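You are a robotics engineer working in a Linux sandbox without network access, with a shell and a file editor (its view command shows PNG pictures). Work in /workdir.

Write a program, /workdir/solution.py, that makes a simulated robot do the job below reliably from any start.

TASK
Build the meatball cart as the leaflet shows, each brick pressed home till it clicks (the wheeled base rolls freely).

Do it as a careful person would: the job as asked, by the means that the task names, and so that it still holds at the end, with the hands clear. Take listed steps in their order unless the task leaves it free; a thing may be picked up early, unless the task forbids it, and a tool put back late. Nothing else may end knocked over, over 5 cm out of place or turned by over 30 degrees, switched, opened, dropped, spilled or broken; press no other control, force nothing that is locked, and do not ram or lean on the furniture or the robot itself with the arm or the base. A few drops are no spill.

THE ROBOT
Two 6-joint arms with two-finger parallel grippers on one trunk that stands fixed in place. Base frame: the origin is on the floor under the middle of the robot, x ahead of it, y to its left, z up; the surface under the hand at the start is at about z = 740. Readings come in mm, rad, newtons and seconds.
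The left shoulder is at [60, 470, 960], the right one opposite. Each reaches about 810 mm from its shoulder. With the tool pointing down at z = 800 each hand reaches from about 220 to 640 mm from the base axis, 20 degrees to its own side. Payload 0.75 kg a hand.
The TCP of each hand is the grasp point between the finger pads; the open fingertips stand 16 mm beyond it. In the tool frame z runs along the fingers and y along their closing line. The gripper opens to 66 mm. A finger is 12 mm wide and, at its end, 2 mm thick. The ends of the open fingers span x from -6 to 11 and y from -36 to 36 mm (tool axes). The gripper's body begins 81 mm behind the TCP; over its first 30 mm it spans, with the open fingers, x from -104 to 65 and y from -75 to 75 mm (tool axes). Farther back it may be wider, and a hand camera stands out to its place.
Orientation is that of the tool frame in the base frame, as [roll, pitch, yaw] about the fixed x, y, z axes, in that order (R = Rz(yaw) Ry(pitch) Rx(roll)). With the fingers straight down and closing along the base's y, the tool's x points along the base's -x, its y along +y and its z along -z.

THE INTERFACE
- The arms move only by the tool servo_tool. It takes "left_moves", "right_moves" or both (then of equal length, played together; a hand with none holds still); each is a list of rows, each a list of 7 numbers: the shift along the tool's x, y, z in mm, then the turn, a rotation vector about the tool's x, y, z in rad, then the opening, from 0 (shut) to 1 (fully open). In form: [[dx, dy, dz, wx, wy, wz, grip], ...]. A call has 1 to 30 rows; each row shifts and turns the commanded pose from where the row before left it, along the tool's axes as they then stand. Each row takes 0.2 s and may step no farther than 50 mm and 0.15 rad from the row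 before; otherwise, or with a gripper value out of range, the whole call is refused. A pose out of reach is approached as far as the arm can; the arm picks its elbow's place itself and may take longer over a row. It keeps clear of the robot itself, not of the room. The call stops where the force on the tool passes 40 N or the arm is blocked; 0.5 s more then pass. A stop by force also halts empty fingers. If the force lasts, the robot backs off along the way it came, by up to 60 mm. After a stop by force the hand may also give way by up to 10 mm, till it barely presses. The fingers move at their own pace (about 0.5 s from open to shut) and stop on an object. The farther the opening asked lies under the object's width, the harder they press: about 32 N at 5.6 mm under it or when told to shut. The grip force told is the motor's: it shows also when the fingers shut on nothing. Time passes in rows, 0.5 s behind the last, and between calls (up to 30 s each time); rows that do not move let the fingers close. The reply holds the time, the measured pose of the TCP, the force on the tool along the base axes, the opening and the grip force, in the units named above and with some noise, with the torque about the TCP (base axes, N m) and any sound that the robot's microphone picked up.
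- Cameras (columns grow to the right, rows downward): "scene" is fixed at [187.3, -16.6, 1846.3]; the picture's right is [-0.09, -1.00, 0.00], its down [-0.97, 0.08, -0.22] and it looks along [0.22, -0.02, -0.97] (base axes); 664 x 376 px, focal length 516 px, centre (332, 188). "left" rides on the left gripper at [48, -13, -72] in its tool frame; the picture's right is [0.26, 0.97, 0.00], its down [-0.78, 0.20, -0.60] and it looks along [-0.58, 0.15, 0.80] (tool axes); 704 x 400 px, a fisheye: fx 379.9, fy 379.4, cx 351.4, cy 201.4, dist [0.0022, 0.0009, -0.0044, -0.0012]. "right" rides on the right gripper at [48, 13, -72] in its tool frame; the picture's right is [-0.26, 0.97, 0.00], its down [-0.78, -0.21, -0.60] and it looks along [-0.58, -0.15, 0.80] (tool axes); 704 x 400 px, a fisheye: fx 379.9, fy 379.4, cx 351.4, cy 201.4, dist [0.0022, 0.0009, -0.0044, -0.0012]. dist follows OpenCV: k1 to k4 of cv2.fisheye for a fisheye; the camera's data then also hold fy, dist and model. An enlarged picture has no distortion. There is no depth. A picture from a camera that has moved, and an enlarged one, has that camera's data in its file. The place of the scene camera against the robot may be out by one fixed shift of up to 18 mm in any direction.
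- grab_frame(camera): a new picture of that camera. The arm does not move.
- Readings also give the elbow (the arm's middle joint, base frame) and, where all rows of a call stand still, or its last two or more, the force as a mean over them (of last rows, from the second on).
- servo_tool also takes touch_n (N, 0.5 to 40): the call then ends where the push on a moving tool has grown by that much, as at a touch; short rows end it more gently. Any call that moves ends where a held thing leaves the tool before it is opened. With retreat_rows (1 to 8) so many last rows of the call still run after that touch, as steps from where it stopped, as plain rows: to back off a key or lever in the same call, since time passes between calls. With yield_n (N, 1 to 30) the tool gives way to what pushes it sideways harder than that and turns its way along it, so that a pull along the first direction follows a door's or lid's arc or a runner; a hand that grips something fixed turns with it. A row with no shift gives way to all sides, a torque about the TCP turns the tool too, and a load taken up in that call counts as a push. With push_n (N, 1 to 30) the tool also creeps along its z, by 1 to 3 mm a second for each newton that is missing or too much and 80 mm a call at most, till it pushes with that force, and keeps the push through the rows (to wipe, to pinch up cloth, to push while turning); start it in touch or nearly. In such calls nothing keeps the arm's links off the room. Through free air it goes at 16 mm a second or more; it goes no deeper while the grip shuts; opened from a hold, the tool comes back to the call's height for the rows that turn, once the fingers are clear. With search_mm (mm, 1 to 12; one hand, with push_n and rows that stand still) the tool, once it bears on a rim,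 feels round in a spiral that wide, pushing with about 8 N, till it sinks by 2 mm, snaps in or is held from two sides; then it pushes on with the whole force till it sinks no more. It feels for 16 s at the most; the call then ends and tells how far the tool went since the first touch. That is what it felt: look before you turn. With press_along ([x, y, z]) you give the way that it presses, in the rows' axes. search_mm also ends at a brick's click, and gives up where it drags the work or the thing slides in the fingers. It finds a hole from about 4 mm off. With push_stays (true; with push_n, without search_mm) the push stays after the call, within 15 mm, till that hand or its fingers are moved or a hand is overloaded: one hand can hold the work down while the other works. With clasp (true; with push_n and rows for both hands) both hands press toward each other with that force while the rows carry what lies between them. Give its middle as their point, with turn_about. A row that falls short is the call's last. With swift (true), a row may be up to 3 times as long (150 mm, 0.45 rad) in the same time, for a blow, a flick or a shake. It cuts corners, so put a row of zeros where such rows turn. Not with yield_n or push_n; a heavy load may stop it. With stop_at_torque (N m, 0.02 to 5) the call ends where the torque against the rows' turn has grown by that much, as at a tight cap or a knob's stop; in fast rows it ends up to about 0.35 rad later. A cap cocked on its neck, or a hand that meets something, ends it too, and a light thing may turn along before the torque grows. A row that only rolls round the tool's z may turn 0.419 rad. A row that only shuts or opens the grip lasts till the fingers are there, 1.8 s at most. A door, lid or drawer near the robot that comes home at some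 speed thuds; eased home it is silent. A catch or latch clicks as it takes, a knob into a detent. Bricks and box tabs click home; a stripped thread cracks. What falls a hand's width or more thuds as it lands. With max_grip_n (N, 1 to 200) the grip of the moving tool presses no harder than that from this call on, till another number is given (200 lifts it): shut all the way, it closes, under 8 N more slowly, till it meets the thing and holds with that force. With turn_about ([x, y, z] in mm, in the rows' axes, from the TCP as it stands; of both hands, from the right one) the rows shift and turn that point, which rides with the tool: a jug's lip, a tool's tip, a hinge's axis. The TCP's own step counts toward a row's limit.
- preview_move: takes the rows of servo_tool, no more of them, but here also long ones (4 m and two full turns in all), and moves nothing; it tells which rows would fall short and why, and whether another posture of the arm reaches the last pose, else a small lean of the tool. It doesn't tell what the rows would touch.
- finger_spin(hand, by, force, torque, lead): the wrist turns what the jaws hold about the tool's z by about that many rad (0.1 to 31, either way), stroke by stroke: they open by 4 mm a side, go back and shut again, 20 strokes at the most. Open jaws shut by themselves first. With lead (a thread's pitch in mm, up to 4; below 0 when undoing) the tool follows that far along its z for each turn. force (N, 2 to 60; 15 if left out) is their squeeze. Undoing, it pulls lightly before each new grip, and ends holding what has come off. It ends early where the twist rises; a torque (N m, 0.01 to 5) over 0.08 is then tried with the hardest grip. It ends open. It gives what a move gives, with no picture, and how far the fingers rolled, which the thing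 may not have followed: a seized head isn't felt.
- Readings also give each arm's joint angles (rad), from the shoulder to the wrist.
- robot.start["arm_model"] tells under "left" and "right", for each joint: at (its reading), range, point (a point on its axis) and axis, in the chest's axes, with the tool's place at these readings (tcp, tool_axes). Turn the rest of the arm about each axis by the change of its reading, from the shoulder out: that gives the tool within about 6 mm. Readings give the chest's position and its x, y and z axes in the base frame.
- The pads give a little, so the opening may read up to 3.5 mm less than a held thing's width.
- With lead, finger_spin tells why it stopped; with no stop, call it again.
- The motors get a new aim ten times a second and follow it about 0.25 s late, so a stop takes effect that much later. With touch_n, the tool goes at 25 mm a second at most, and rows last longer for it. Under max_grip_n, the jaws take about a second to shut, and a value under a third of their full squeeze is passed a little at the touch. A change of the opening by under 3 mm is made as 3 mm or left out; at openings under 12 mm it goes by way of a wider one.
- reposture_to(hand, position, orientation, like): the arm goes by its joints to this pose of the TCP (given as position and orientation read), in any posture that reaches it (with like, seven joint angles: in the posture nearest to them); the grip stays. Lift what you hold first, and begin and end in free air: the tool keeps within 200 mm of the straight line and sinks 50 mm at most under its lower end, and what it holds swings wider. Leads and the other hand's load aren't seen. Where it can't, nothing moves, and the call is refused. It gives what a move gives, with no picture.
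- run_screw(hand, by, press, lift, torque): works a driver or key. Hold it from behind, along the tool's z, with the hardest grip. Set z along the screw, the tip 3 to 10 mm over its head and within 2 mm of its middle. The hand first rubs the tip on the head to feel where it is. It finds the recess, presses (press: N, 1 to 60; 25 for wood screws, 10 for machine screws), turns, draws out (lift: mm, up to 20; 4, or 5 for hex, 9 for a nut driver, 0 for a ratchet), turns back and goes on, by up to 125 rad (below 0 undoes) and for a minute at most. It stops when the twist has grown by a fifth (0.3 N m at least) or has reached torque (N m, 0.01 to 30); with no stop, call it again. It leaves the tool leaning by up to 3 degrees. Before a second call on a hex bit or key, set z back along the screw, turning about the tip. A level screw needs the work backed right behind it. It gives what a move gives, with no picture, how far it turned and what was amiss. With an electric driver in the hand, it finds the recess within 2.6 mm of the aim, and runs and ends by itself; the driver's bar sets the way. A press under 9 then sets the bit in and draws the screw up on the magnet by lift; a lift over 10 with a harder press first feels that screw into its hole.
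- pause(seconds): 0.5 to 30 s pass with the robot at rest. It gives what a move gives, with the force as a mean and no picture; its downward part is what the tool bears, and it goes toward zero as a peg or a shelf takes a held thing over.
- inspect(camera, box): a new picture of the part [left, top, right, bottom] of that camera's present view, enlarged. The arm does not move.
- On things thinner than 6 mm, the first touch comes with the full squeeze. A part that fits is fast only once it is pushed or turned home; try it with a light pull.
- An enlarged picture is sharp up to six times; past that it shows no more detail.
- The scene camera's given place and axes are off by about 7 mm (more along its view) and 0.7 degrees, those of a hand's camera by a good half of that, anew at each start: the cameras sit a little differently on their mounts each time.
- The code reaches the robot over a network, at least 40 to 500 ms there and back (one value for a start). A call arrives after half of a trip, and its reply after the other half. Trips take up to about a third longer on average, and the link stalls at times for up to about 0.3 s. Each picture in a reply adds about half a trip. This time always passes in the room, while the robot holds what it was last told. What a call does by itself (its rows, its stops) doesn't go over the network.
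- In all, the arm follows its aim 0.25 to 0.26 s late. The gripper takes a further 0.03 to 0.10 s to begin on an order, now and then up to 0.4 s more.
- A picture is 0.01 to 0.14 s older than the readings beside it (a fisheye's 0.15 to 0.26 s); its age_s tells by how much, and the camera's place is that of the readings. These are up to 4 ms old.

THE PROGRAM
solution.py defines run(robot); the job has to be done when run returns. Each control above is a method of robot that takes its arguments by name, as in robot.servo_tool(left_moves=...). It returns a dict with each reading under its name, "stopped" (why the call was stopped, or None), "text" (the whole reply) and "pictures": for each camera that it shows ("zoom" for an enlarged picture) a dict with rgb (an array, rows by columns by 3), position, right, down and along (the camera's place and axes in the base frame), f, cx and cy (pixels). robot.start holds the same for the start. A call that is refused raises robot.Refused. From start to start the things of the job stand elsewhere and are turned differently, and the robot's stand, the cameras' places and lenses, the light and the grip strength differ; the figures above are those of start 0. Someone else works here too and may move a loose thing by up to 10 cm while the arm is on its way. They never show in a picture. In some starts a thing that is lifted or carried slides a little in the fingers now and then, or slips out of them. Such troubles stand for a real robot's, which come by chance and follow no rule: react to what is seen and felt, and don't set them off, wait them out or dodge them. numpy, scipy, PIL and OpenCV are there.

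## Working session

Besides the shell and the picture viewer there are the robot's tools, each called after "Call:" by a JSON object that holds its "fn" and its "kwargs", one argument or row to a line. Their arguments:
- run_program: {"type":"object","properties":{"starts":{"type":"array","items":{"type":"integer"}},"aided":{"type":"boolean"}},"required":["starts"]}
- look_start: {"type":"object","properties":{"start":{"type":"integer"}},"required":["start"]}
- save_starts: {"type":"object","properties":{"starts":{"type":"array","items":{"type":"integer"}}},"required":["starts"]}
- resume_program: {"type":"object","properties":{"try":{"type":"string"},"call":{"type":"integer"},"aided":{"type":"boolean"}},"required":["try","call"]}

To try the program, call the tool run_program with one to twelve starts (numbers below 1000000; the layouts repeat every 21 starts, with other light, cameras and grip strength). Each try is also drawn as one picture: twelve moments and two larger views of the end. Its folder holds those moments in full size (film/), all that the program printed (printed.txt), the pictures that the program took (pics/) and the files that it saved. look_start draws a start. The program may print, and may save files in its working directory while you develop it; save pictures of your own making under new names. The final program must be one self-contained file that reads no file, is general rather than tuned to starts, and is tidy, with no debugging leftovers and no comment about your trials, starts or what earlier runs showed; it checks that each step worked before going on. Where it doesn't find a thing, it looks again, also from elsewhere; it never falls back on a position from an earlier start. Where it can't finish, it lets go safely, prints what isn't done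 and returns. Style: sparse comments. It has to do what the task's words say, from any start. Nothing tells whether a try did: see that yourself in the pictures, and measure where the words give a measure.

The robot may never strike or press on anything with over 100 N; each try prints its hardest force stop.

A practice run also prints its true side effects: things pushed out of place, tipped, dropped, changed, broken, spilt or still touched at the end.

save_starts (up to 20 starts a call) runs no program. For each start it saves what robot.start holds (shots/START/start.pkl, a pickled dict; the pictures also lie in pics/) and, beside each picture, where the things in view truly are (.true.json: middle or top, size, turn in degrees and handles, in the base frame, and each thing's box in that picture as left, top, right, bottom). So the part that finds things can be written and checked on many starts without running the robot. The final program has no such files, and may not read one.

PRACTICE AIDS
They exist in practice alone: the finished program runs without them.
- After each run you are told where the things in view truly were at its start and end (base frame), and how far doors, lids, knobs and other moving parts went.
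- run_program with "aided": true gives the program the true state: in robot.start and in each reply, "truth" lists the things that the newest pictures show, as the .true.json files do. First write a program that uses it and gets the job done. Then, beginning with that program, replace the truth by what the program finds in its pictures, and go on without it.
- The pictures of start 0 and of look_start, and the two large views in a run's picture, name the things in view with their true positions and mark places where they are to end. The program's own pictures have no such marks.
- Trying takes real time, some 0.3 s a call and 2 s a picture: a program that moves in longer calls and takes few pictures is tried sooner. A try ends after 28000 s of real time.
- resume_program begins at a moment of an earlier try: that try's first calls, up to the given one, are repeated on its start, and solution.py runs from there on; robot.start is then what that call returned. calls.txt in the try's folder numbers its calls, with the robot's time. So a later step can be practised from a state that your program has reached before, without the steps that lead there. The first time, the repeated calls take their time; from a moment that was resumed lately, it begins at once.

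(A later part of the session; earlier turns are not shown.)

```bash
cd /workdir && cat src/6_hand.py && cat dev/load.py
```

```text
# ---------------------------------------------------------------- moving a hand

# How far the aim of each joint leads its reading at rest, and by how much friction widens that.
SAG = np.array([0, -16, -11.5, 0, 4, 0]) * 1e-3
FRICTION = np.array([2.7, 12, 8, 2.5, 5, 2.5]) * 1e-3
# How far the aims of shoulder and elbow have to lead for each N mm of load.
GIVE = np.array([0, 1 / 230, 1 / 200, 0, 0, 0]) * 1e-3
JOINTS, PITCHING = np.arange(6), np.array([0, 1, 1, 0, 1, 0])


class Trouble(Exception):
    """Something went otherwise than planned; the step is taken up again."""


def rows_needed(A, B, step, turn):
    gap = gap_between(A, B)
    return max(np.linalg.norm(gap[:3]) / step, np.linalg.norm(gap[3:]) / turn)


def eased(curve, step):
    """Poses along a curve that start and end gently, at most step mm apart."""
    probes = [curve(t) for t in np.linspace(0, 1, 7)]
    n = int(np.ceil(6 * max(rows_needed(A, B, step, 0.13) for A, B in zip(probes, probes[1:])))) + 2
    pace = np.minimum(np.minimum(np.arange(n) + 1.5, np.arange(n)[::-1] + 0.6), 2.4)
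    return [curve(t) for t in np.cumsum(pace) / pace.sum()]


class Hand:
    def __init__(self, robot, side):
        self.robot, self.side, self.reply = robot, side, robot.start
        self.outward = 1 if side == "left" else -1
        self.arm = Arm(robot.start["arm_model"][side], np.array(robot.start["chest position"]))
        self.leads = np.array([SAG - FRICTION, SAG + FRICTION])
        self.aim, self.grip, self.adrift = self.q, self.opening, True
        self.goal, self.trim = self.q, SAG  # the joint angles last gone for, and the lead that their aim had
        self.mounts = []
        self.fingers = None  # the fingertips in the camera's frame
        self.load, self.hold = None, None  # the kind of part held, and its pose in the fingertips' frame
        self.grasp, self.gripped = None, None  # how it was taken, and its pose after the last slide
        self.clicks, self.pops = 0, 0  # bricks heard to go home, and to come loose
        self.pic = None

    @property
    def read(self):
        turn = Rotation.from_euler("xyz", self.reply[self.side + "_orientation"])
        return pose(turn.as_matrix(), self.reply[self.side + "_position"])

    @property
    def q(self):
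        return self.arm.angles(self.read)

    @property
    def tips(self):
        return self.arm.tips(self.q)

    @property
    def opening(self):
        return self.reply[self.side + "_opening"]

    @property
    def force(self):
        return np.array(self.reply[self.side + "_contact_force"])

    def ask(self, call, **arguments):
        try:
            reply = getattr(self.robot, call)(**arguments)
        except self.robot.Refused as refusal:
            self.aim, self.adrift = self.q, True
            raise Trouble(refusal) from refusal
        heard = str(reply.get("heard"))
        self.clicks += heard.count("click")
        self.pops += heard.count("pop")
        return reply

    def play(self, aims):
        """Sends the hand through joint aims, one row each where the rows allow it."""
        rows, here = [], self.arm.chain(self.aim)[0]
        for aim in aims:
            n = int(rows_needed(here, self.arm.chain(aim)[0], 48, 0.143)) + 1
            for q in np.linspace(self.aim, aim, n + (n > 1) + 1)[1:]:
                there = self.arm.chain(q)[0]
                rows.append([*twist(inv(here) @ there).tolist(), float(np.clip(self.grip / OPEN, 0, 1))])
                here = there
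            self.aim = aim
        for first in range(0, len(rows), 30):
            self.reply = self.ask("servo_tool", **{self.side + "_moves": rows[first:first + 30]})
            trace("step", self.side, self.aim, self.q, self.tips, self.force, self.opening)  # dbg
            slipped = self.load and self.grip == 0 and not self.holding
            if self.reply["stopped"] or slipped and first + 30 < len(rows):
                self.aim, self.adrift = self.q, True
                raise Trouble(self.reply["stopped"] or "the grip is lost")
        if np.abs(self.aim - self.q).max() > 0.15:
            self.aim, self.adrift = self.q, True
            raise Trouble("the arm does not follow")
        if rows and slipped:
            raise Trouble("the grip is lost")

    def anchor(self):
        """Makes the commanded pose known again; needs free air."""
        T = self.arm.chain(self.q + SAG)[0]
        self.reply = self.ask(
            "reposture_to", hand=self.side, position=T[:3, 3].tolist(), like=list(self.reply[self.side + "_joint angles"]),
            orientation=Rotation.from_matrix(T[:3, :3]).as_euler("xyz").tolist())
        self.aim, self.adrift = self.arm.angles(T), False

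    def follow(self, path, still=0):
        """Takes the fingertips through poses, each joint's aim leading it by what its friction takes."""
        qs = np.array([self.q] + [self.arm.joints(X) for X in path])
        lead, aims, run = (self.aim - qs[0]).clip(*self.leads), [], np.zeros(6)
        for q, change in zip(qs[1:], np.diff(qs, axis=0)):
            run = np.where(run * change < 0, 0, run) + change
            lead = np.where(np.abs(run) > 0.002, self.leads[(run > 0).astype(int), JOINTS], lead)
            aims.append(q + lead)
        self.goal, self.trim = qs[-1], lead
        self.play(aims + aims[-1:] * still)
        trace("lead", self.side, self.q, run, lead, self.aim - self.q, gap_between(self.tips, path[-1]), still)  # dbg
        learned = (np.abs(run) > 0.02) * 0.4 * (self.aim - self.q - lead).clip(-0.008, 0.008)
        self.leads[(run > 0).astype(int), JOINTS] += learned * (not self.adrift)
        self.leads = np.sort(self.leads, axis=0)

    def glide(self, X, step=12.0, still=0):
        start = self.tips
        self.follow(eased(lambda t: between(start, X, t), step), still)

    def sink(self, X, rise=0.0, slant=0.0):
        """Comes down on a pose in one sweep, with the lead learned so far; may first rise to start afresh."""
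        start, self.goal, aims = self.goal, self.arm.joints(X), []
        if rise:
            start = self.arm.joints(shift(*rise * (EZ + slant)) @ X)
            band = np.diff(self.leads, axis=0)[0] * np.sign(start - self.goal) * PITCHING
            aims = [start + self.trim + band] * 3 + [start + self.trim]
        rows = int(np.linalg.norm((self.arm.tips(start) - X)[:3, 3]) / 3.5) + 1
        self.play([*aims, *np.linspace(start, self.goal, rows + 1)[1:] + self.trim, self.goal + self.trim])

    def retrim(self, gain, X):
        self.trim = self.trim + gain * (self.arm.joints(X) - self.q)

    def settle(self, X, near, at=np.eye(4), hops=6, rise=10.0, slant=0.0):
        """Hops onto a pose until a frame on the hand is near it, axis by axis (mm), or something is in the way."""
        for n in range(hops):
            self.sink(X, rise, slant)
            if self.force[2] > 12 and self.tips[2, 3] > X[2, 3] + 1.5:
                note("  bump", gap_between(X, self.tips)[:3], self.force)  # dbg
                return
            self.retrim(max(0.8 - 0.3 * n, 0.3), X)
            miss = inv(X @ at) @ self.tips @ at
            if (np.abs(miss[:3, 3]) < np.array(near) * (1 + n / hops)).all() and abs(yaw_of(miss)) < 0.008:
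                break
        trace("settled", n, miss[:3, 3])  # dbg

    def lean(self, newtons):
        """Presses down by about that much more; a stop by force just ends it."""
        levers = self.arm.levers(self.q, self.tips[:3, 3])[2, 6:12]
        with contextlib.suppress(Trouble):
            self.play([self.aim - levers * GIVE * newtons * part for part in (0.5, 1)])

    def bear(self, force, floor):
        """Pushes down harder and harder, till something clicks, the force is reached or the fingertips are too low."""
        clicks = self.clicks
        for _ in range(12):
            spare = min(force - self.force[2], 37 - np.linalg.norm(self.force))
            if self.clicks > clicks or spare < 1 or self.tips[2, 3] < floor or self.reply["stopped"]:
                break
            self.lean(min(spare, 6))

        self.grip = opening
        self.play([self.aim])

    def picture(self):
        pic = self.pic = Picture(self.ask("inspect", camera=self.side, box=[150, 0, 550, 400])["pictures"]["zoom"])
        self.mounts.append(twist(inv(self.read) @ pic.T))
        pic.q = self.arm.angles(pic.T @ inv(from_twist(np.median(self.mounts, 0))))
        pic.opening = self.opening
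        pic.call = trace("call")  # dbg
        return pic

    def inspect(self):
        """A picture, from which the hold on the load is brought up to date."""
        pic = self.picture()
        if self.load and not (self.holding and self.refit(pic)):
            raise Trouble(f"the {self.load.name} is not seen in the fingers")
        return pic

    def find_fingers(self, pics):
        """Learns from the fingers' outline how the camera sits on the hand."""
        shape, grid = finger_shape(pics[0].opening), np.arange(-13.5, 13.6, 1.5)
        shape.planes = []
        told = inv(from_twist(np.median(self.mounts, 0))) @ TIPS
        poses, doubt = told @ pose_grid(list(itertools.product(grid, repeat=3)), [EZ * 0]), spread(9, 9, 9, *[0.01] * 3)
        best = max((search(pic, shape, told, poses, (), doubt, 4) for pic in pics[:3]), key=lambda fit: fit.support)
        fits = [refine(pic, shape, best.T, (), told, doubt) for pic in pics]
        fits = sorted(fits, key=lambda fit: -fit.support)[:4]
        self.fingers = told @ from_twist(np.mean([twist(inv(told) @ fit.T) for fit in fits], 0))
        note("fingers", self.side, [round(f.support, 2) for f in fits], twist(inv(told) @ self.fingers)[:3], np.std([f.T[:3, 3] for f in fits], 0))  # dbg

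    def relax(self):
        self.play([self.q + self.leads.mean(0)])

    def close_on(self, kind, W, grasp):
        """Shuts the fingers on a part at pose W; the pads centre and square it."""
        off = twist(inv(W @ grasp.pose) @ self.tips) * (1, 0, 1, 0, 1, grasp.spins)
        self.set_grip(0.0)
        self.grasp = grasp
        if not self.holding:
            raise Trouble(f"the fingers shut to {self.opening} mm on the {kind.name}")
        self.load = kind
        self.hold = self.gripped = inv(grasp.pose @ from_twist(off))

    @property
    def holding(self):
        return self.grip == 0 and -4.5 < self.opening - self.grasp.width < 1.5

    def refit(self, pic):
        """Measures how the load sits between the fingers, where it may have slid. Tells if it was seen."""
        shape, blockers = self.load.shape, [(finger_shape(pic.opening), self.fingers)]
        axes, spin = both_axes(self.hold[:3, :3]), 0.06 if self.grasp.spins else 0.015
        T = self.fingers @ self.gripped
        fit = refine(pic, shape, T, blockers, T, axes.T @ spread(1.0, 0.5, 0.5, 0.015, 0.015, spin) @ axes)
        slides = [(x, 0, z) for x in np.arange(-9, 9.1, 1.5) for z in np.arange(-6, 12.1, 1.5)]
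        poses = self.fingers @ pose_grid(slides, np.outer(np.arange(-6, 7) * 0.06, EY)) @ self.gripped
        slid = search(pic, shape, T, poses, blockers, axes.T @ spread(3, 0.5, 3, 0.015, 0.1, spin) @ axes, 3)
        note("  held", round(fit.support, 2), round(fit.count), twist(inv(self.fingers) @ fit.T @ inv(self.gripped)) * DEG, "| slid", round(slid.support, 2), twist(inv(self.fingers) @ slid.T @ inv(self.gripped)) * DEG if slid.support > fit.support + 0.04 else "")  # dbg
        if slid.support > max(0.5, fit.support + 0.1):
            note("  SLID", twist(inv(self.fingers) @ slid.T @ inv(self.gripped)) * DEG)  # dbg
            fit, self.gripped = slid, inv(self.fingers) @ slid.T
        trace("held", pic.call, self.load.name, fit.T, fit.support)  # dbg
        if fit.support > 0.35:
            self.hold = inv(self.fingers) @ fit.T
        return fit.support > 0.35

    def blockers(self, pic):
        held = [(self.load.shape, self.fingers @ self.hold)] if self.load else []
        return [(finger_shape(pic.opening), self.fingers)] + held

    def outline(self, opening=None):
        """Points on the hand and its load, in the fingertips' frame."""
        points = hand_points(round(self.opening if opening is None else opening, 1))
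        return np.vstack([points, apply(self.hold, np.vstack([self.load.sole, self.load.bulk[0]]))]) if self.load else points
import glob,os,pickle,time,json
import numpy as np
np.set_printoptions(precision=2,suppress=True,linewidth=200)
TRACE=[];CALLS=[0]
np.set_printoptions(legacy='1.25')
def note(*a):
    with open('notes.txt','a') as f: print(f'[{CALLS[0]}]',*a,file=f)
def trace(what,*a):
    if what=='call': return CALLS[0]
    if what=='track': a=(a[0],a[1].name if a[1].name!='cart' else len(a[1].bulk)-5,*a[2:-1],[(None if n==0 else [k.name for k in KINDS if k.shape is s][:1],T) for n,(s,T) in enumerate(a[-1])])
    if what=='shots': a=([(h.side,p.call,p.q,p.opening,h.fingers) for h,p in a[0]],)
    TRACE.append((what,CALLS[0],*a))
for _f in sorted(glob.glob(globals().get('SRC','/workdir/src')+'/*.py')):
    exec(compile(open(_f).read(),_f,'exec'),globals())
class Counted:
    def __init__(s,robot): s._r=robot;s.start=robot.start;s.Refused=robot.Refused
    def __getattr__(s,n):
        f=getattr(s._r,n)
        def call(*a,**k):
            CALLS[0]+=1;r=f(*a,**k)
            if n!='inspect': TRACE.append(('reply',CALLS[0],n,{a:b for a,b in r.items() if a not in('pictures','text')}))
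            if r.get('heard'): note('heard',r['heard'])
            return r
        return call
def save_trace(robot): pickle.dump(dict(trace=TRACE,start={k:v for k,v in robot.start.items() if k!='pictures'}),open('trace.pkl','wb'))
def load_pic(run,call):
    calls=[int(l.split()[0]) for l in open(run+'/calls.txt') if 'inspect' in l]
    f=sorted(glob.glob(run+'/pics/*_zoom.png'),key=lambda f:int(os.path.basename(f).split('_')[0]))[calls.index(call)]
    d=json.load(open(f[:-3]+'json'));d['rgb']=cv2.imread(f)[:,:,::-1]
    p=Picture(d);p.call=call;return p
def overlay(pic,items,scale=1.0,crop=None):
    im=pic.rgb.copy()
    if scale!=1: im=cv2.resize(im,None,fx=scale,fy=scale,interpolation=cv2.INTER_CUBIC)
    for it in items:
        shape,T=it[:2]; bl=it[2] if len(it)>2 else ()
        P,t,k=visible_edges(pic,shape,T,bl)
        for (u,v),kk in zip(pic.project(apply(T,P)),k):
            cv2.circle(im,(int(((u+.5)*scale-.5)*16),int(((v+.5)*scale-.5)*16)),14,[(0,255,0),(255,0,255),(0,255,255),(255,255,0)][kk],-1,cv2.LINE_AA,4)
    return im
def sheet(ims,out,cols=3):
    h=max(i.shape[0] for i in ims);w=max(i.shape[1] for i in ims)
    W=np.zeros((h*((len(ims)+cols-1)//cols),w*cols,3),np.uint8)
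    for n,i in enumerate(ims): W[n//cols*h:n//cols*h+i.shape[0],n%cols*w:n%cols*w+i.shape[1]]=i
    cv2.imwrite(out,W[:,:,::-1])
NAMES={'dark grey wheeled base':BASE,'blue two-by-four brick':BLUE,'white one-by-four brick':BAR,'light green round brick':GREEN,'yellow three-by-four building plate':COUNTER,'grey round brick':GREY,'black two-by-two building plate':LID,'orange two-by-two brick':ORANGE,'white round brick':BOWLS,'red round brick':CHILLI,'brown round brick':SOY,'white one-by-four window frame':WINDOW,'red two-by-eight building plate':ROOF,'red two-by-three sloped brick':SLOPE}
def truth(start):
    seen={}
    for c in ['scene','left','right']:
        for t in json.load(open(f'/workdir/shots/{start}/pics/000_{c}.true.json'))['things']: seen[(t['name'],tuple(t['centre']))]=t
    return [(NAMES[t['name']],flat(*t['centre'][:2],740,np.radians(t['yaw']))) for t in seen.values()]

BYNAME={k.name:k for k in KINDS}
cart_at=cart_with
def kind_of(x): return BYNAME[x] if isinstance(x,str) else cart_at(x)
def load_trace(run): return pickle.load(open(run+'/trace.pkl','rb'))['trace']
DEG=np.array([1,1,1,57.3,57.3,57.3])
import io
def _globals(): return {id(k):k.name for k in KINDS}
class _P(pickle.Pickler):
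    def persistent_id(s,o):
        if isinstance(o,Counted): return 'robot'
        if isinstance(o,Kind): return o.name if id(o) in _G else str(len(o.bulk)-5)
class _U(pickle.Unpickler):
    def persistent_load(s,i): return s.robot if i=='robot' else cart_with(int(i)) if i.isdigit() else BYNAME[i]
    def find_class(s,m,n): return globals()[n] if n in('Job','Hand','Arm','Scene','Planner','Part','Kind','Shape','Seat','Move','Grasp','Picture') else super().find_class(m,n)
_G=_globals()
def checkpoint(job,extra=None):
    import sys,types
    mod=sys.modules.setdefault('ck',types.ModuleType('ck'))
    for n in('Job','Hand','Arm','Scene','Planner','Part','Kind','Shape','Seat','Move','Grasp','Picture'):
        c=globals()[n];c.__module__='ck';setattr(mod,n,c)
    with open(f'ck_{CALLS[0]}.pkl','wb') as f: _P(f).dump((job,{k:v for k,v in (extra or {}).items() if k!='self'}))
def restore(robot,run,call):
    u=_U(open(sorted(glob.glob(f'/workdir/runs/{run}*'))[0]+f'/ck_{call}.pkl','rb'));u.robot=robot;CALLS[0]=call
    return u.load()
```

```bash
cd /workdir && cat src/7_scene.py
```

```text
# ---------------------------------------------------------------- what is where

CELL, CORNER, CELLS = 5.0, np.array([0.0, -1000.0]), (240, 400)
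LEAFLET_WIDTH, LEAFLET_HEIGHT, LEAFLET_LEAN = 420.0, 275.0, 0.38


def cells_of(points):
    index = ((np.asarray(points)[..., :2] - CORNER) // CELL).astype(int).clip(0, np.array(CELLS) - 1)
    return index[..., 0], index[..., 1]


def nearest_turn(W, like, period):
    """W, turned by its part's symmetry so that it is most like another pose."""
    turn = yaw_of(inv(W) @ like)
    return W @ flat(0, 0, 0, turn - wrap(turn, period))


def level(W):
    return flat(W[0, 3], W[1, 3], TABLE, yaw_of(W))


def settled(kind, W, eye=None):
    """A pose put right by what is known of the table; its error lies along the way from the eye."""
    gap = apply(W, kind.corners)[:, 2].min() - TABLE
    if gap < 5:
        ray = EZ if eye is None else W[:3, 3] - eye
        W = shift(*-gap * ray / ray[2]) @ W
    return level(W) if gap < 5 and tilt_of(W) < 0.12 else W


class Part:
    def __init__(self, kind, W):
        self.kind, self.pose, self.votes = kind, W, {}
        self.misses = []  # the hand's poses at which taking it failed
        self.unseen = False

    @property
    def astray(self):
        """Whether it lies otherwise than upright on the table."""
        return self.pose[2, 3] > TABLE + 0.01 or self.pose[2, 2] < 0.9999

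    @property
    def blocks(self):
        if not self.astray:
            return placed_blocks(self.kind.blocks, self.pose)
        points = apply(self.pose, self.kind.corners)
        middle, size, degrees = cv2.minAreaRect(points[:, :2].astype(np.float32))
        return np.array([(*middle, np.radians(degrees), size[0] / 2, size[1] / 2, 0, points[:, 2].max())])


class Scene:
    """The table, the leaflet and the loose parts. One Kalman filter holds the parts' poses and both arms' errors."""

    def __init__(self, hands):
        self.hands, self.parts = hands, []
        self.stock = list(STOCK)  # what ought to stand on the table
        self.last_seen, self.heading = {}, 0.0
        self.cover = spread(*ERRORS, *ERRORS)
        self.postures = [np.zeros(6) for _ in hands]
        self.inset = None  # how far each cell lies inside the table's edge
        self.leaflet, self.leaflet_half = None, 0.0

    def slot(self, owner):
        if isinstance(owner, Hand):
            return self.hands.index(owner) * len(ERRORS) + np.arange(len(ERRORS))
        return 2 * len(ERRORS) + 3 * self.parts.index(owner) + np.arange(3)

    def add(self, kind, W):
        self.parts.append(Part(kind, level(W)))
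        self.cover = block_diag(self.cover, spread(40, 40, 0.5))
        return self.parts[-1]

    def remove(self, part):
        self.cover = np.delete(np.delete(self.cover, self.slot(part), 0), self.slot(part), 1)
        self.parts.remove(part)
        self.last_seen[part.kind] = part.pose

    def loosen(self, part, mm):
        if part in self.parts:
            self.cover[self.slot(part), self.slot(part)] += np.square([mm, mm, mm / 40])

    def near(self, W, reach, without=None):
        return [part for part in self.parts if part is not without and apart(part.pose, W) < reach]

    def of_kind(self, kind):
        return [part for part in self.parts if part.kind is kind]

    def missing(self):
        return [kind for kind in dict.fromkeys(self.stock) if len(self.of_kind(kind)) < self.stock.count(kind)]

    def sensitivity(self, hand, q, point, part=None):
        H = np.zeros((6, len(self.cover)))
        H[:, self.slot(hand)] = hand.arm.levers(q, point)
        if part:
            H[[0, 1, 5], self.slot(part)] = -1
        return H

    def doubt(self, hand, q, part):
        """How far off a part may appear, in mm."""
        H = self.sensitivity(hand, q, part.pose[:3, 3], part)[:2]
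        return np.sqrt(np.trace(H @ self.cover @ H.T))

    def absorb(self, hand, pic, part, fit):
        """Corrects the filter by one sighting."""
        camera = hand.arm.tips(pic.q) @ inv(hand.fingers)
        seen = camera @ fit.T
        miss = gap_between(nearest_turn(seen, part.pose, part.kind.period), part.pose)
        miss[5] *= part.kind.nx > 1
        ray = np.r_[seen[:3, 3] - camera[:3, 3], 0, 0, 0]
        by_size = 0.3 * np.linalg.norm(ray) / (pic.f * np.hypot(*part.kind.half))
        noise = (3 * both_axes(seen[:3, :3]) @ fit.cover @ both_axes(seen[:3, :3]).T
                 + np.outer(ray, ray) * by_size ** 2 + spread(0.15, 0.15, 0.2, 0.004, 0.004, 0.002))
        H = self.sensitivity(hand, pic.q, seen[:3, 3], part)

        def surprise():
            return miss @ np.linalg.solve(H @ self.cover @ H.T + noise, miss)

        if surprise() > 25:
            self.loosen(part, 1 + np.hypot(*miss[:2]) + 40 * abs(miss[5]))
        trace("absorb", pic.call, hand.side, part.kind.name, fit.support, fit.quality, miss, surprise(), np.linalg.norm(ray))  # dbg
        gain = np.linalg.solve(H @ self.cover @ H.T + noise * max(1, surprise() / 6), H @ self.cover).T
        change = gain @ miss
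        self.cover -= gain @ H @ self.cover
        self.cover = (self.cover + self.cover.T) / 2
        for each in self.hands:
            each.arm.correct(each.arm.errors + change[self.slot(each)])
        for each in self.parts:
            x, y, turn = change[self.slot(each)]
            each.pose = pose(rot(EZ * turn) @ each.pose[:3, :3], each.pose[:3, 3] + (x, y, 0))
        if part.kind.form == "base":
            self.heading = yaw_of(part.pose)

    def view(self, hand, pic):
        """The picture from where the filter puts its camera, with what lies off the table masked."""
        n, wobble = self.hands.index(hand), self.slot(hand)[18:]
        keep = np.exp(-np.linalg.norm(pic.q - self.postures[n]) / 0.5)
        self.postures[n] = pic.q
        self.cover[wobble] *= keep
        self.cover[:, wobble] *= keep
        self.cover[wobble, wobble] += (1 - keep ** 2) * ERRORS[18:] ** 2
        hand.arm.correct(np.r_[hand.arm.errors[:18], hand.arm.errors[18:] * keep])
        camera = hand.arm.tips(pic.q) @ inv(hand.fingers)
        H = self.sensitivity(hand, pic.q, camera[:3, 3])[2:5]
        sigma = np.sqrt(np.diag(H @ self.cover @ H.T)) / (camera[2, 3] - TABLE, 1, 1)
        view = View(pic, camera, min(0.045, 0.005 + 1.5 * sigma.max()), hand.blockers(pic), self.heading)
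        if self.inset is not None:
            ground = view.ground()
            view.mask_out((self.inset[cells_of(ground)] <= 0) | (self.leaflet_gaps(ground) < -3))
        return view

    def list_parts(self, hand, pic):
        """Adds to the candidates what one picture of the survey shows."""
        view = self.view(hand, pic)
        for fit in sorted(view.detect(KINDS), key=lambda fit: (STOCK.count(fit.kind), -fit.count)):
            if view.slack > 0.025 and (fit.kind.ny == 1 or fit.quality < 0.7):
                continue
            W = hand.arm.tips(pic.q) @ inv(hand.fingers) @ fit.T
            gaps = [apart(W, part.pose) / (12 + min(40, 3 * self.doubt(hand, pic.q, part)) * (part.kind is fit.kind))
                    for part in self.parts]
            part = self.parts[np.argmin(gaps)] if min(gaps, default=1) < 1 else self.add(fit.kind, W)
            for kind, vote in fit.votes.items():
                part.votes[kind] = part.votes.get(kind, 0) + vote
            if part.kind is not fit.kind and max(part.votes, key=part.votes.get) is fit.kind:
                part.kind, part.pose = fit.kind, level(W)
                self.loosen(part, 10)
            if part.kind is fit.kind:
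                self.absorb(hand, pic, part, fit)
        return view

    def take_stock(self):
        """Keeps the candidates that best make up the leaflet's parts."""
        votes = np.array([[part.votes.get(kind, 0) for kind in STOCK] for part in self.parts]).reshape(-1, len(STOCK))
        chosen = {self.parts[a]: STOCK[b] for a, b in zip(*linear_sum_assignment(-votes)) if votes[a, b] > 0.35}
        for part in list(self.parts):
            note("  ", part.kind.name, part.pose[:2, 3].round(), round(np.degrees(yaw_of(part.pose))), {k.name[:9]: round(float(v), 1) for k, v in part.votes.items()}, "" if chosen.get(part) is part.kind else "-> " + (chosen[part].name if part in chosen else "dropped")) if chosen.get(part) is not part.kind else 0  # dbg
            if part not in chosen:
                self.remove(part)
            elif part.kind is not chosen[part]:
                part.kind = chosen[part]
                self.loosen(part, 6)

    def chart(self, views):
        """Finds the table's top and the foot of the leaflet."""
        wood, rim = np.zeros(CELLS, bool), np.zeros(CELLS, bool)
        for view in views:
            ground = view.ground()
            near = np.linalg.norm(ground - view.camera[:3, 3], axis=-1) < 800
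            wood[cells_of(ground[swell(view.wood, -2) & near])] = True
            for blob in blobs(swell(swell(view.colour["white"], 2), -2)):
                if blob.sum() > 1800:
                    rim[cells_of(ground[blob & near & swell(view.wood, 5)])] = True
        top = max(blobs(swell(swell(wood, -2), 2)), key=np.sum)
        hull = cv2.convexHull(np.argwhere(top)[:, ::-1].astype(np.int32))
        top = cv2.fillConvexPoly(np.zeros(CELLS, np.uint8), hull, 1)
        self.inset = cv2.distanceTransform(swell(top, 1).astype(np.uint8), cv2.DIST_L2, 5) * CELL
        points = (np.argwhere(rim) + 0.5) * CELL + CORNER
        points = points[points[:, 0] > 420]
        while len(points) > 20:
            lines = [(np.sum(np.abs(depths - d) < 4), yaw, d) for yaw in np.arange(-0.4, 0.41, 0.01)
                     for depths in [points @ (np.cos(yaw), np.sin(yaw))]
                     for d in [np.argmax(np.bincount((depths / 4).astype(int).clip(0))) * 4 + 2]]
            count, yaw, d = max(lines)
            if count < 20:
                break
            local = apply(inv(flat(0, 0, 0, yaw) @ shift(d)), np.c_[points, np.zeros(len(points))])
            low, high = np.percentile(local[np.abs(local[:, 0]) < 4, 1], (1, 99))
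            self.leaflet = flat(0, 0, 0, yaw) @ shift(d - 3, (low + high) / 2, TABLE)
            self.leaflet_half = LEAFLET_WIDTH / 2 + abs(LEAFLET_WIDTH - high + low) / 2 + 5
            points = points[local[:, 0] < -25]

    def learn(self, shots):
        """Calibrates the arms on the survey's pictures, then reads the pictures again."""
        for hand, pic in shots:
            self.list_parts(hand, pic)
        self.chart(self.view(hand, pic) for hand, pic in shots)
        for part in list(self.parts):
            self.remove(part)
        self.cover *= 2
        for hand, pic in shots:
            self.list_parts(hand, pic)
        self.take_stock()

    def study(self, hand, pic, focus=None, sought=None, around=None):
        """Brings the parts in a picture up to date, and may seek a fallen one around a point. Returns their fits."""
        view, fits = self.view(hand, pic), {}
        self.loosen(focus, 1.0)
        for part in sorted(self.parts, key=lambda part: (not part.astray, part is not focus)):
            shown = view.cover(part.kind, part.pose) & ~view.covered & ~view.taken
            if shown.sum() < 60:
                continue
            others = [other for other in self.near(part.pose, 120, part) if part.astray or other.astray]
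            span = 1.5 * np.clip(round(1 + 1.3 * self.doubt(hand, pic.q, part)), 2, 5)
            turns = np.array([-1.5, 0, 1.5]) / np.hypot(*part.kind.half)
            if part.astray:
                fit = view.fit_freely(part.kind, part.pose, others)
                fit.share = 1.0
            else:
                fit = view.fit(part.kind, part.pose, span, turns, view.taken, 2, others)
            if part is focus and part.kind.form == "base" and fit.support < 0.75:
                rolled = [view.fit(part.kind, part.pose @ shift(x), 7.5, turns, view.taken, 1, others) for x in (-PITCH, PITCH)]
                fit = max(fit, *rolled, key=lambda each: each.support * each.match + 0.1 * (each is fit))
            trace("track", pic.call, part.kind, fit.T, fit.support, fit.quality, fit.count, fit.share, part is focus, view.blockers)  # dbg
            note("  weak", round(fit.support, 2), round(fit.match, 2), round(fit.count)) if part is focus and (fit.support * fit.match < 0.5 or fit.count < 35) else 0  # dbg
            if fit.quality > 0.5 or (fit.support * fit.match > 0.42 and fit.count > 25 and part is focus):
                fits[part] = fit
                view.taken |= swell(fit.mask, 2)
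            elif share(view.wood, shown) > 0.7 and shown.sum() > 0.4 * fit.mask.sum() and fit.share > 0.3:
                note("gone:", part.kind.name, part.pose[:2, 3].round(), pic.call)  # dbg
                self.remove(part)
            else:
                view.taken |= shown & (fit.share < 0.4)
        for fit in view.detect(list(dict.fromkeys(self.stock))):
            others = sorted((part for part in self.of_kind(fit.kind) if part not in fits and not part.astray),
                            key=lambda part: apart(part.pose, fit.pose))
            there = [part for part in self.parts if apart(part.pose, fit.pose) < 12]
            if others and others[0] in there:
                part = others[0]
            elif fit.quality < 0.68 or any(part in fits or part.kind in fit.votes for part in there):
                continue
            elif fit.kind in self.missing():
                part = self.add(fit.kind, fit.pose)
            elif others and apart(others[0].pose, fit.pose) < 130:
                part = others[0]
            else:
                continue
            note("MOVED", part.kind.name, round(apart(part.pose, fit.pose))) if apart(part.pose, fit.pose) > 15 else 0  # dbg
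            note("found:", part.kind.name, part.pose[:2, 3].round(), "->", fit.pose[:2, 3].round(), round(fit.quality, 2), pic.call)  # dbg
            trace("track", pic.call, part.kind, fit.T, fit.support, fit.quality, fit.count, fit.share, part is focus, view.blockers)  # dbg
            self.loosen(part, apart(part.pose, fit.pose) + 5)
            part.pose = nearest_turn(level(fit.pose), part.pose, part.kind.period)
            fits[part] = fit
        if sought in self.missing() and sought.form != "base":
            stray = max(blobs(swell(view.colour[sought.colour] & ~view.taken, -2)), key=np.sum, default=view.wood)
            middle = view.on_plane(np.argwhere(stray).mean(0)[::-1], TABLE + 20) if around is None else around
            fit = view.seek(sought, middle, self.near(shift(*middle), 220))
            note("FALLEN", *((round(fit.quality, 2), round(fit.count), fit.pose[:3, 3].round(), round(tilt_of(fit.pose), 2)) if fit else ()))  # dbg
            trace("track", pic.call, sought, fit.T, fit.support, fit.quality, fit.count, 1, True, view.blockers) if fit else 0  # dbg
            if fit and fit.quality > 0.55:
                part = self.add(sought, fit.pose)
                part.pose, fits[part] = fit.pose, fit
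        if focus:
            focus.unseen = True
        for part, fit in sorted(fits.items(), key=lambda item: item[0].astray):
            part.unseen = False
            camera = hand.arm.tips(pic.q) @ inv(hand.fingers)
            if part.astray:
                part.pose = settled(part.kind, camera @ fit.T, camera[:3, 3])
            else:
                self.absorb(hand, pic, part, fit)
        return fits

    def leaflet_gaps(self, points):
        if self.leaflet is None:
            return np.full(np.shape(points)[:-1], 1000.0)
        x, y, z = np.moveaxis(apply(inv(self.leaflet), points), -1, 0)
        face = z * np.sin(LEAFLET_LEAN) - x * np.cos(LEAFLET_LEAN)
        return np.maximum.reduce([face, np.abs(y) - self.leaflet_half, z - LEAFLET_HEIGHT])

    def blocks(self, without=None):
        return np.vstack([np.zeros((0, 7))] + [part.blocks for part in self.parts if part is not without])

    def clearance(self, points, blocks):
        """The least distance of some points from the blocks and the leaflet, up to 25 mm."""
        gap = min(25.0, self.leaflet_gaps(points).min() - 3)
        points = points[points[:, 2] < blocks[:, 6].max(initial=0) + 25]
        if len(points):
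            size = np.hypot(blocks[:, 3:4], blocks[:, 4:5]) + 25
            near = ((blocks[:, :2] + size > points[:, :2].min(0)) & (blocks[:, :2] - size < points[:, :2].max(0))).all(1)
            gap = block_gaps(points, blocks[near & (blocks[:, 6] + 25 > points[:, 2].min())]).min(initial=gap)
        return gap

    def route(self, hand, goal, margin):
        """Waypoints, in the arm's polar terms, of the lowest clear way to a pose."""
        arm, outline, blocks = hand.arm, hand.outline(), self.blocks()
        a, b = arm.polar(hand.tips), arm.polar(goal)

        def clear(v, w):
            count = 2 + int(np.abs((v - w) * (max(v[1], w[1]), 1, 1, 130, 130, 130)).max() / 12)
            for X in map(arm.from_polar, np.linspace(v, w, count)):
                points = apply(X, outline)
                if (min(self.clearance(points, blocks), points[:, 2].min() - TABLE) < margin
                        or not 150 < arm.extent(X) < STRETCH or arm.meets_stand(X)):
                    return False
            return True

        for radius, height in itertools.product((1000, 450, 330), np.arange(min(a[2], b[2]), 1080, 10)):
            ends = [np.r_[v[:2], max(v[2], height), v[3:]] for v in (a, b)]
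            way = [ends[0], *(np.r_[v[0], min(v[1], radius), v[2:]] for v in ends), ends[1]]
            if all(clear(v, w) for v, w in zip(way, way[1:])):
                return [a, *way, b]
        raise Trouble("no clear way for the " + hand.side + " hand")
```

```bash
cd /workdir && cat src/8_plan.py
```

```text
# ---------------------------------------------------------------- choosing grips and places

PUSH_REACH = 570.0
NO_WAY = 1e6
TILTS = (0, 0.13, -0.13, 0.28, -0.28, 0.45, -0.45, 0.62, -0.62, 0.76, -0.76, 0.9, -0.9)


class Grasp:
    """The fingertips' pose in a part's frame, the width between them, and how awkward that is."""

    def __init__(self, T, width, offset=0.0, cost=0.0, spins=False, on_studs=False):
        self.pose, self.width, self.offset, self.spins, self.on_studs = T, width, offset, spins or on_studs, on_studs
        self.tilt = round(np.arctan2(T[2, 0], -T[2, 2]), 2)
        self.cost = cost + 0.3 * abs(offset) + 7 * abs(self.tilt)
        self.gaps = (3.5, 2.5) if on_studs else (7.0, 5.0, 3.5, 2.5)  # how far each finger may stand off before it shuts


def leaning(offset, height, tilt):
    return pose(rot(EY * tilt) @ DOWN, (offset, 0, height))


def faces(kind):
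    """The yaws at which the fingers can shut on a part, with its half sizes along and between them."""
    for yaw in np.arange(0, 6.28, np.pi / 8 if kind.form == "round" else np.pi / 2):
        length, side = kind.half if abs(np.cos(yaw)) > 0.5 else kind.half[::-1]
        if side < 32:
            yield yaw, length, side


def body_grasps(kind):
    for yaw, length, side in faces(kind):
        by_lip = kind is SLOPE and side > length
        most = {"round": 2, "slope": 4}.get(kind.form, length - 5)
        overlaps = (7,) if kind is BASE else (13, 9.5, 6.5) if kind.form != "slope" and kind.height > PLATE else (13,)
        for offset, overlap, tilt in itertools.product((0, 2, -2, 4, -4, 6, -6, 12, -12, 20, -20), overlaps, TILTS):
            if abs(offset) <= most:
                height = max(0 if by_lip else kind.height - overlap, 0.8 + 5 * abs(np.sin(tilt)))
                cost = 0.35 * (13 - overlap) + 6 * (side > 30) + 2 * (side > length) + 14 * by_lip
                yield Grasp(flat(0, 0, 0, yaw) @ leaning(offset, height, tilt), 2 * side, offset, cost, kind.form == "round")


def stud_grasps(kind):
    """Across two studs, for a part that lies far out or is hemmed in."""
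    studs = np.array([block for block in kind.blocks if block[3] == STUD_R])
    for (a, b), tilt in itertools.product(itertools.permutations(studs[:, :2], 2), TILTS):
        middle, width = (a + b) / 2, round(np.hypot(*(b - a)) + 2 * STUD_R, 1)
        if np.hypot(*middle) < 9 and width < 58:
            offset, frame = np.clip(-8 * tilt, -3.8, 3.8), flat(*middle, kind.height, np.arctan2(*(b - a)[::-1]) + np.pi / 2)
            T = frame @ leaning(offset, 0.5 + 5 * abs(np.sin(tilt)), tilt)
            room = min(block_gaps(apply(T, hand_points(width + 2 * gap)), studs).min() for gap in (1.5, 3.5))
            if room > 0.15:
                yield Grasp(T, width, offset, 14 + np.hypot(*middle) / 4 + 4 * excess(1.5, room), on_studs=True)


@functools.cache
def grasps(kind):
    return sorted([*body_grasps(kind), *stud_grasps(kind)], key=lambda grasp: grasp.cost)


@functools.cache
def tumbles(kind):
    """Grasps from every side, for a part that has fallen over."""
    found = []
    for (yaw, length, side), angle, depth in itertools.product(faces(kind), np.arange(-31, 32) * np.pi / 32, (3, 0, -3, -6)):
        middle = 2.5 if kind is SLOPE and side > length else kind.height / 2
        T = flat(0, 0, middle, yaw) @ leaning(0, 0, angle) @ shift(z=depth)
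        if abs(angle) > 1 or T[2, 3] > 0.8 + 5 * abs(np.sin(angle)):
            found.append(Grasp(T, 2 * side, 0, 4 - depth / 2 + 6 * (side > 30), kind.form == "round"))
    return found


def turns_of(kind):
    return [flat(0, 0, 0, yaw) for yaw in np.arange(0, 6.28, kind.period)]


class Move:
    """A hand takes a part with some grasp and opening, and brings it to a goal."""

    def __init__(self, cost, hand, part, grasp, opening, goal=None):
        self.cost, self.hand, self.part, self.grasp, self.opening, self.goal = cost, hand, part, grasp, opening, goal


def best(moves):
    return min((move for move in moves if move and move.cost < NO_WAY), key=lambda move: move.cost, default=None)


def distances(points, point):
    return np.linalg.norm((points - point)[..., :2], axis=-1)


def excess(value, limit):
    return np.maximum(value - limit, 0)


def berth(kind):
    """How far from the cart's middle a part has to lie: the late ones are taken beside a tall cart."""
    return 130.0 if kind in (WINDOW, ROOF, RIDGE, SLOPE, LAMP) else 95.0


def headroom(X, opening):
    """How far the hand stays over the table; the fingertips may touch it."""
    points = hand_points(round(min(opening, OPEN), 1))
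    heights = apply(X, points)[:, 2] - TABLE
    return heights[points[:, 2] < -20].min() - 5 if heights.min() > -0.5 else -1.0


class Planner:
    def __init__(self, scene):
        self.scene = scene
        self.builder, self.site = None, None

    def room(self, X, opening, blocks):
        """How far the open hand stays from everything at a pose."""
        return min(self.scene.clearance(apply(X, hand_points(round(min(opening, OPEN), 1))), blocks), headroom(X, opening))

    def strain(self, hand, X, reach=REACH):
        """A cost for postures near the arm's limits."""
        if not (hand.arm.reaches(X, reach) and hand.arm.reaches(shift(z=45) @ X, STRETCH - 5)):
            return NO_WAY
        q = np.abs(hand.arm.joints(X))
        return max(0, hand.arm.extent(X) - 535) / 15 + 0.3 * q[5] + 8 * max(0, q[5] - 2.7) + q[3]

    def take(self, hand, part, grasp, W=None):
        X, opening = (part.pose if W is None else W) @ grasp.pose, None
        cost = self.strain(hand, X) + 10 * abs(X[2, 1]) if X[2, 2] < -0.4 and abs(X[2, 1]) < 0.7 else NO_WAY
        if cost < NO_WAY:
            blocks = self.scene.blocks(without=part)
            for gap in grasp.gaps:
                opening = min(grasp.width + 2 * gap, OPEN)
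                room = self.room(X, opening, blocks)
                if room > min(gap, 4):
                    break
            cost += 0.4 * (7 - gap) + 2.5 * max(0, 3 - room) + NO_WAY * (room < 0.8)
            cost += sum(12 * np.exp(-rows_needed(X, miss, 40, 0.4)) for miss in part.misses)
        return Move(grasp.cost + cost, hand, part, grasp, opening)

    def seat_cost(self, hand, X, width):
        cost = self.strain(hand, X, PUSH_REACH)
        if cost < NO_WAY:
            room = self.room(X, width + 4, self.scene.blocks())
            cost += 2 * max(0, 3.5 - room) + NO_WAY * (room < 1.0)
        return cost

    def seatings(self, hand, cart, kind, place):
        """The grasps with which a part can be pressed on, each with its cost and the part's pose on the cart."""
        found, blindness = [], {}

        def cost_of(grasp, T):
            cost = self.seat_cost(hand, cart.pose @ T @ grasp.pose, grasp.width)
            yaw = round(yaw_of(T @ grasp.pose @ pose(DOWN)) * 8 / np.pi) % 16
            if cost < NO_WAY and yaw not in blindness:
                blockers = [(finger_shape(grasp.width), hand.fingers), (kind.shape, hand.fingers @ inv(grasp.pose))]
                edges = visible_edges(hand.pic, cart.kind.shape, hand.fingers @ inv(shift(z=8) @ T @ grasp.pose), blockers)
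                blindness[yaw] = 8 * np.exp(-(edges[2] <= HOLE).sum() / 100)
            return cost + blindness.get(yaw, 0)

        for grasp in grasps(kind):
            if abs(grasp.tilt) < 0.2 and abs(grasp.offset) < 8 and grasp.cost < 14 and grasp.width < 60:
                cost, T = min(((cost_of(grasp, place @ turn), place @ turn) for turn in turns_of(kind)),
                              key=lambda option: option[0])
                if cost < NO_WAY:
                    found.append((grasp, cost + 20 * abs(grasp.tilt) + 0.3 * abs(grasp.offset), T))
        return sorted(found, key=lambda option: option[0].cost + option[1])

    def thumb_pose(self, hand, cart, spot):
        """The pose on the cart of shut fingertips that press on a spot, or None."""
        poses = [flat(*spot, yaw) @ pose(DOWN) for yaw in np.arange(4) * np.pi / 2]
        costs = [self.seat_cost(hand, shift(z=STUD_H + 2) @ cart.pose @ T, 0) for T in poses]
        return poses[np.argmin(costs)] if min(costs) < NO_WAY else None

    def direct(self, hand, part, seatings, W=None):
        """The best way to take a part straight to its seat."""
        chosen = Move(NO_WAY, hand, part, None, None)
        for grasp, cost, T in seatings:
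            if grasp.cost + cost > chosen.cost:
                break
            move = self.take(hand, part, grasp, W)
            move.cost, move.goal = move.cost + cost, T
            chosen = best([chosen, move]) or chosen
        return chosen

    def takes(self, part):
        """For each hand and lean of the hand, the best ways to take a part."""
        found = {}
        for hand, grasp in itertools.product(self.scene.hands, grasps(part.kind) + (tumbles(part.kind) if part.astray else [])):
            key = hand, grasp.tilt
            if key not in found or grasp.cost < found[key].cost:
                move = self.take(hand, part, grasp)
                found[key] = best([move, found.get(key, move)]) or move
        return sorted((move for move in found.values() if move.cost < NO_WAY), key=lambda move: move.cost)

    def spots(self):
        """Points on the table, with their distances from its edge and from the leaflet."""
        scene = self.scene
        spots = np.array([(x, y, TABLE) for x in range(150, 760, 10) for y in range(-850, 851, 10)], float)
        spots = spots[scene.inset[cells_of(spots)] > 0]
        return spots, scene.inset[cells_of(spots)], scene.leaflet_gaps(spots)

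    def set_down(self, take, rest, spots, costs, blocks, yaws, judge, patience):
        """Completes a move with the best of some spots that the hand can serve; judge adds a cost for what follows."""
        hand, chosen, X = take.hand, None, shift(z=TABLE) @ rest @ take.grasp.pose
        if X[2, 2] > -0.3 or abs(X[2, 1]) > 0.3 or headroom(X, take.grasp.width + 10) < 3:
            return None
        left = distances(spots, hand.arm.shoulder) < REACH + 5 + 215 * np.hypot(*X[:2, 2])
        while patience >= 0 and left.any():
            n = np.flatnonzero(left)[costs[left].argmin()]
            if costs[n] >= NO_WAY or chosen and take.cost + costs[n] + 1.5 > chosen.cost:
                break
            goals, before = [flat(*spots[n], yaw) @ rest for yaw in yaws(spots[n])], patience
            strains = [self.strain(hand, W @ take.grasp.pose) for W in goals]
            for m in np.argsort(strains)[:3 + 9 * (rest[2, 2] < 0.99)]:
                W = goals[m] @ take.grasp.pose
                if strains[m] < NO_WAY and self.scene.clearance(apply(W, hand_points(round(take.grasp.width + 10, 1))), blocks) > 6:
                    patience -= 1
                    move = copy.copy(take)
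                    move.cost, move.goal = take.cost + costs[n] + strains[m] + judge(goals[m]), goals[m]
                    chosen = best([move, chosen or move])
            left &= distances(spots, spots[n]) > (1 if patience < before else 15)
        return chosen

    def transfer(self, part, judge=lambda W: 0.0, avoid=(), takes=None, rests=(np.eye(4),)):
        """A move that brings a part to a free spot within the building hand's reach, or at least nearer to it."""
        spots, inset, leaflet = self.spots()
        size = max(distances(apply(rest, part.kind.corners), 0).max() for rest in rests)
        others = [other for other in self.scene.parts if other is not part]
        gaps = block_gaps(spots, np.array([other.blocks[0] for other in others]).reshape(-1, 7)).min(1, initial=500) - size
        radius, inner = distances(spots, self.builder.arm.shoulder), 300 if rests[0][2, 2] > 0.5 else 430
        costs = (excess(radius, 520) / 12 + excess(inner, radius) / 10 + excess(45, gaps) / 5 + excess(80, inset - size) / 12
                 + distances(spots, part.pose[:3, 3]) / 200 + NO_WAY * ((gaps < 14) | (inset < size + 20) | (leaflet < size + 30)))
        berths = [self.site] + [other.pose for other in others if other.kind.name == "cart"]
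        for W, keep_off in [*((W, berth(part.kind)) for W in berths), *((W, 70) for W in avoid)]:
            spare = distances(spots, W[:3, 3]) - size - keep_off
            costs += excess(40, spare) / 10 + NO_WAY * (spare < 5)
        yaws, blocks = np.arange(12) * np.pi / 6, self.scene.blocks(without=part)
        return best(self.set_down(take, rest, spots, costs, blocks, lambda spot: yaws, judge, 8)
                    for take in (self.takes(part) if takes is None else takes) for rest in rests)

    def rescue(self, part, takes=None):
        """A move that sets a part upright on the table, or else lays it so that the next move can."""
        takes, kind = self.takes(part) if takes is None else takes, part.kind

        def facing(W):
            return 10 + 10 * W[:2, 2] @ unit((W[:3, 3] - self.builder.arm.shoulder)[:2])

        move = self.transfer(part, takes=takes)
        for angle in (0.15, 0.6, 1.3, np.pi / 2) if kind.height == PLATE else (0.15, np.pi / 2):
            rests = [rest @ turn for rest in kind.sides(angle) for turn in turns_of(kind)]
            move = move or self.transfer(part, facing, takes=takes, rests=rests)
        return move

    def way_for(self, part):
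        """A move that takes away a neighbour of a part that cannot be gripped."""
        neighbours = sorted(self.scene.near(part.pose, 150, part), key=lambda other: apart(other.pose, part.pose))
        moves = (self.transfer(other, avoid=[part.pose]) for other in neighbours if other.kind.form != "base")
        return next(filter(None, moves), None)

    def in_the_way(self, points):
        """For points on the table, how far inside the cart's berth there each loose part would lie."""
        parts = [part for part in self.scene.parts if part.kind.form != "base"]
        gaps = block_gaps(points, np.array([part.blocks[0] for part in parts]).reshape(-1, 7))
        return parts, np.array([berth(part.kind) for part in parts]) - gaps

    def choose_site(self, base):
        """Picks the hand that will build, and a roomy place where the base points at its shoulder."""
        spots, inset, leaflet = self.spots()
        parts, inside = self.in_the_way(spots)
        crowding = 5 * (inside > 0).sum(1) + (inside + 40).clip(0, 40).sum(1) / 25
        moves = []
        for take in self.takes(base):
            shoulder = take.hand.arm.shoulder
            radius = distances(spots, shoulder)
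            far = sum(distances(part.pose[:3, 3], shoulder) > 560 for part in parts)
            costs = (far + crowding + excess(np.abs(radius - 410), 20) / 10 + excess(150, inset) / 10 + excess(200, leaflet) / 12
                     + excess(150, np.abs(spots[:, 1]) + 0.5 * spots[:, 0] - 250) / 15 + distances(spots, base.pose[:3, 3]) / 300
                     + NO_WAY * ((radius > 485) | (inset < 95) | (leaflet < 110)))

            def yaws(spot):
                return np.arctan2(*(spot - shoulder)[1::-1]) + np.array([-0.4, 0.4, np.pi - 0.4, np.pi + 0.4])

            moves.append(self.set_down(take, np.eye(4), spots, costs, np.zeros((0, 7)), yaws, lambda W: 0.0, 4))
        move = best(moves)
        self.builder = move.hand if move else self.scene.hands[int(base.pose[1, 3] < 0)]
        self.site = move.goal if move else base.pose
        return move
```

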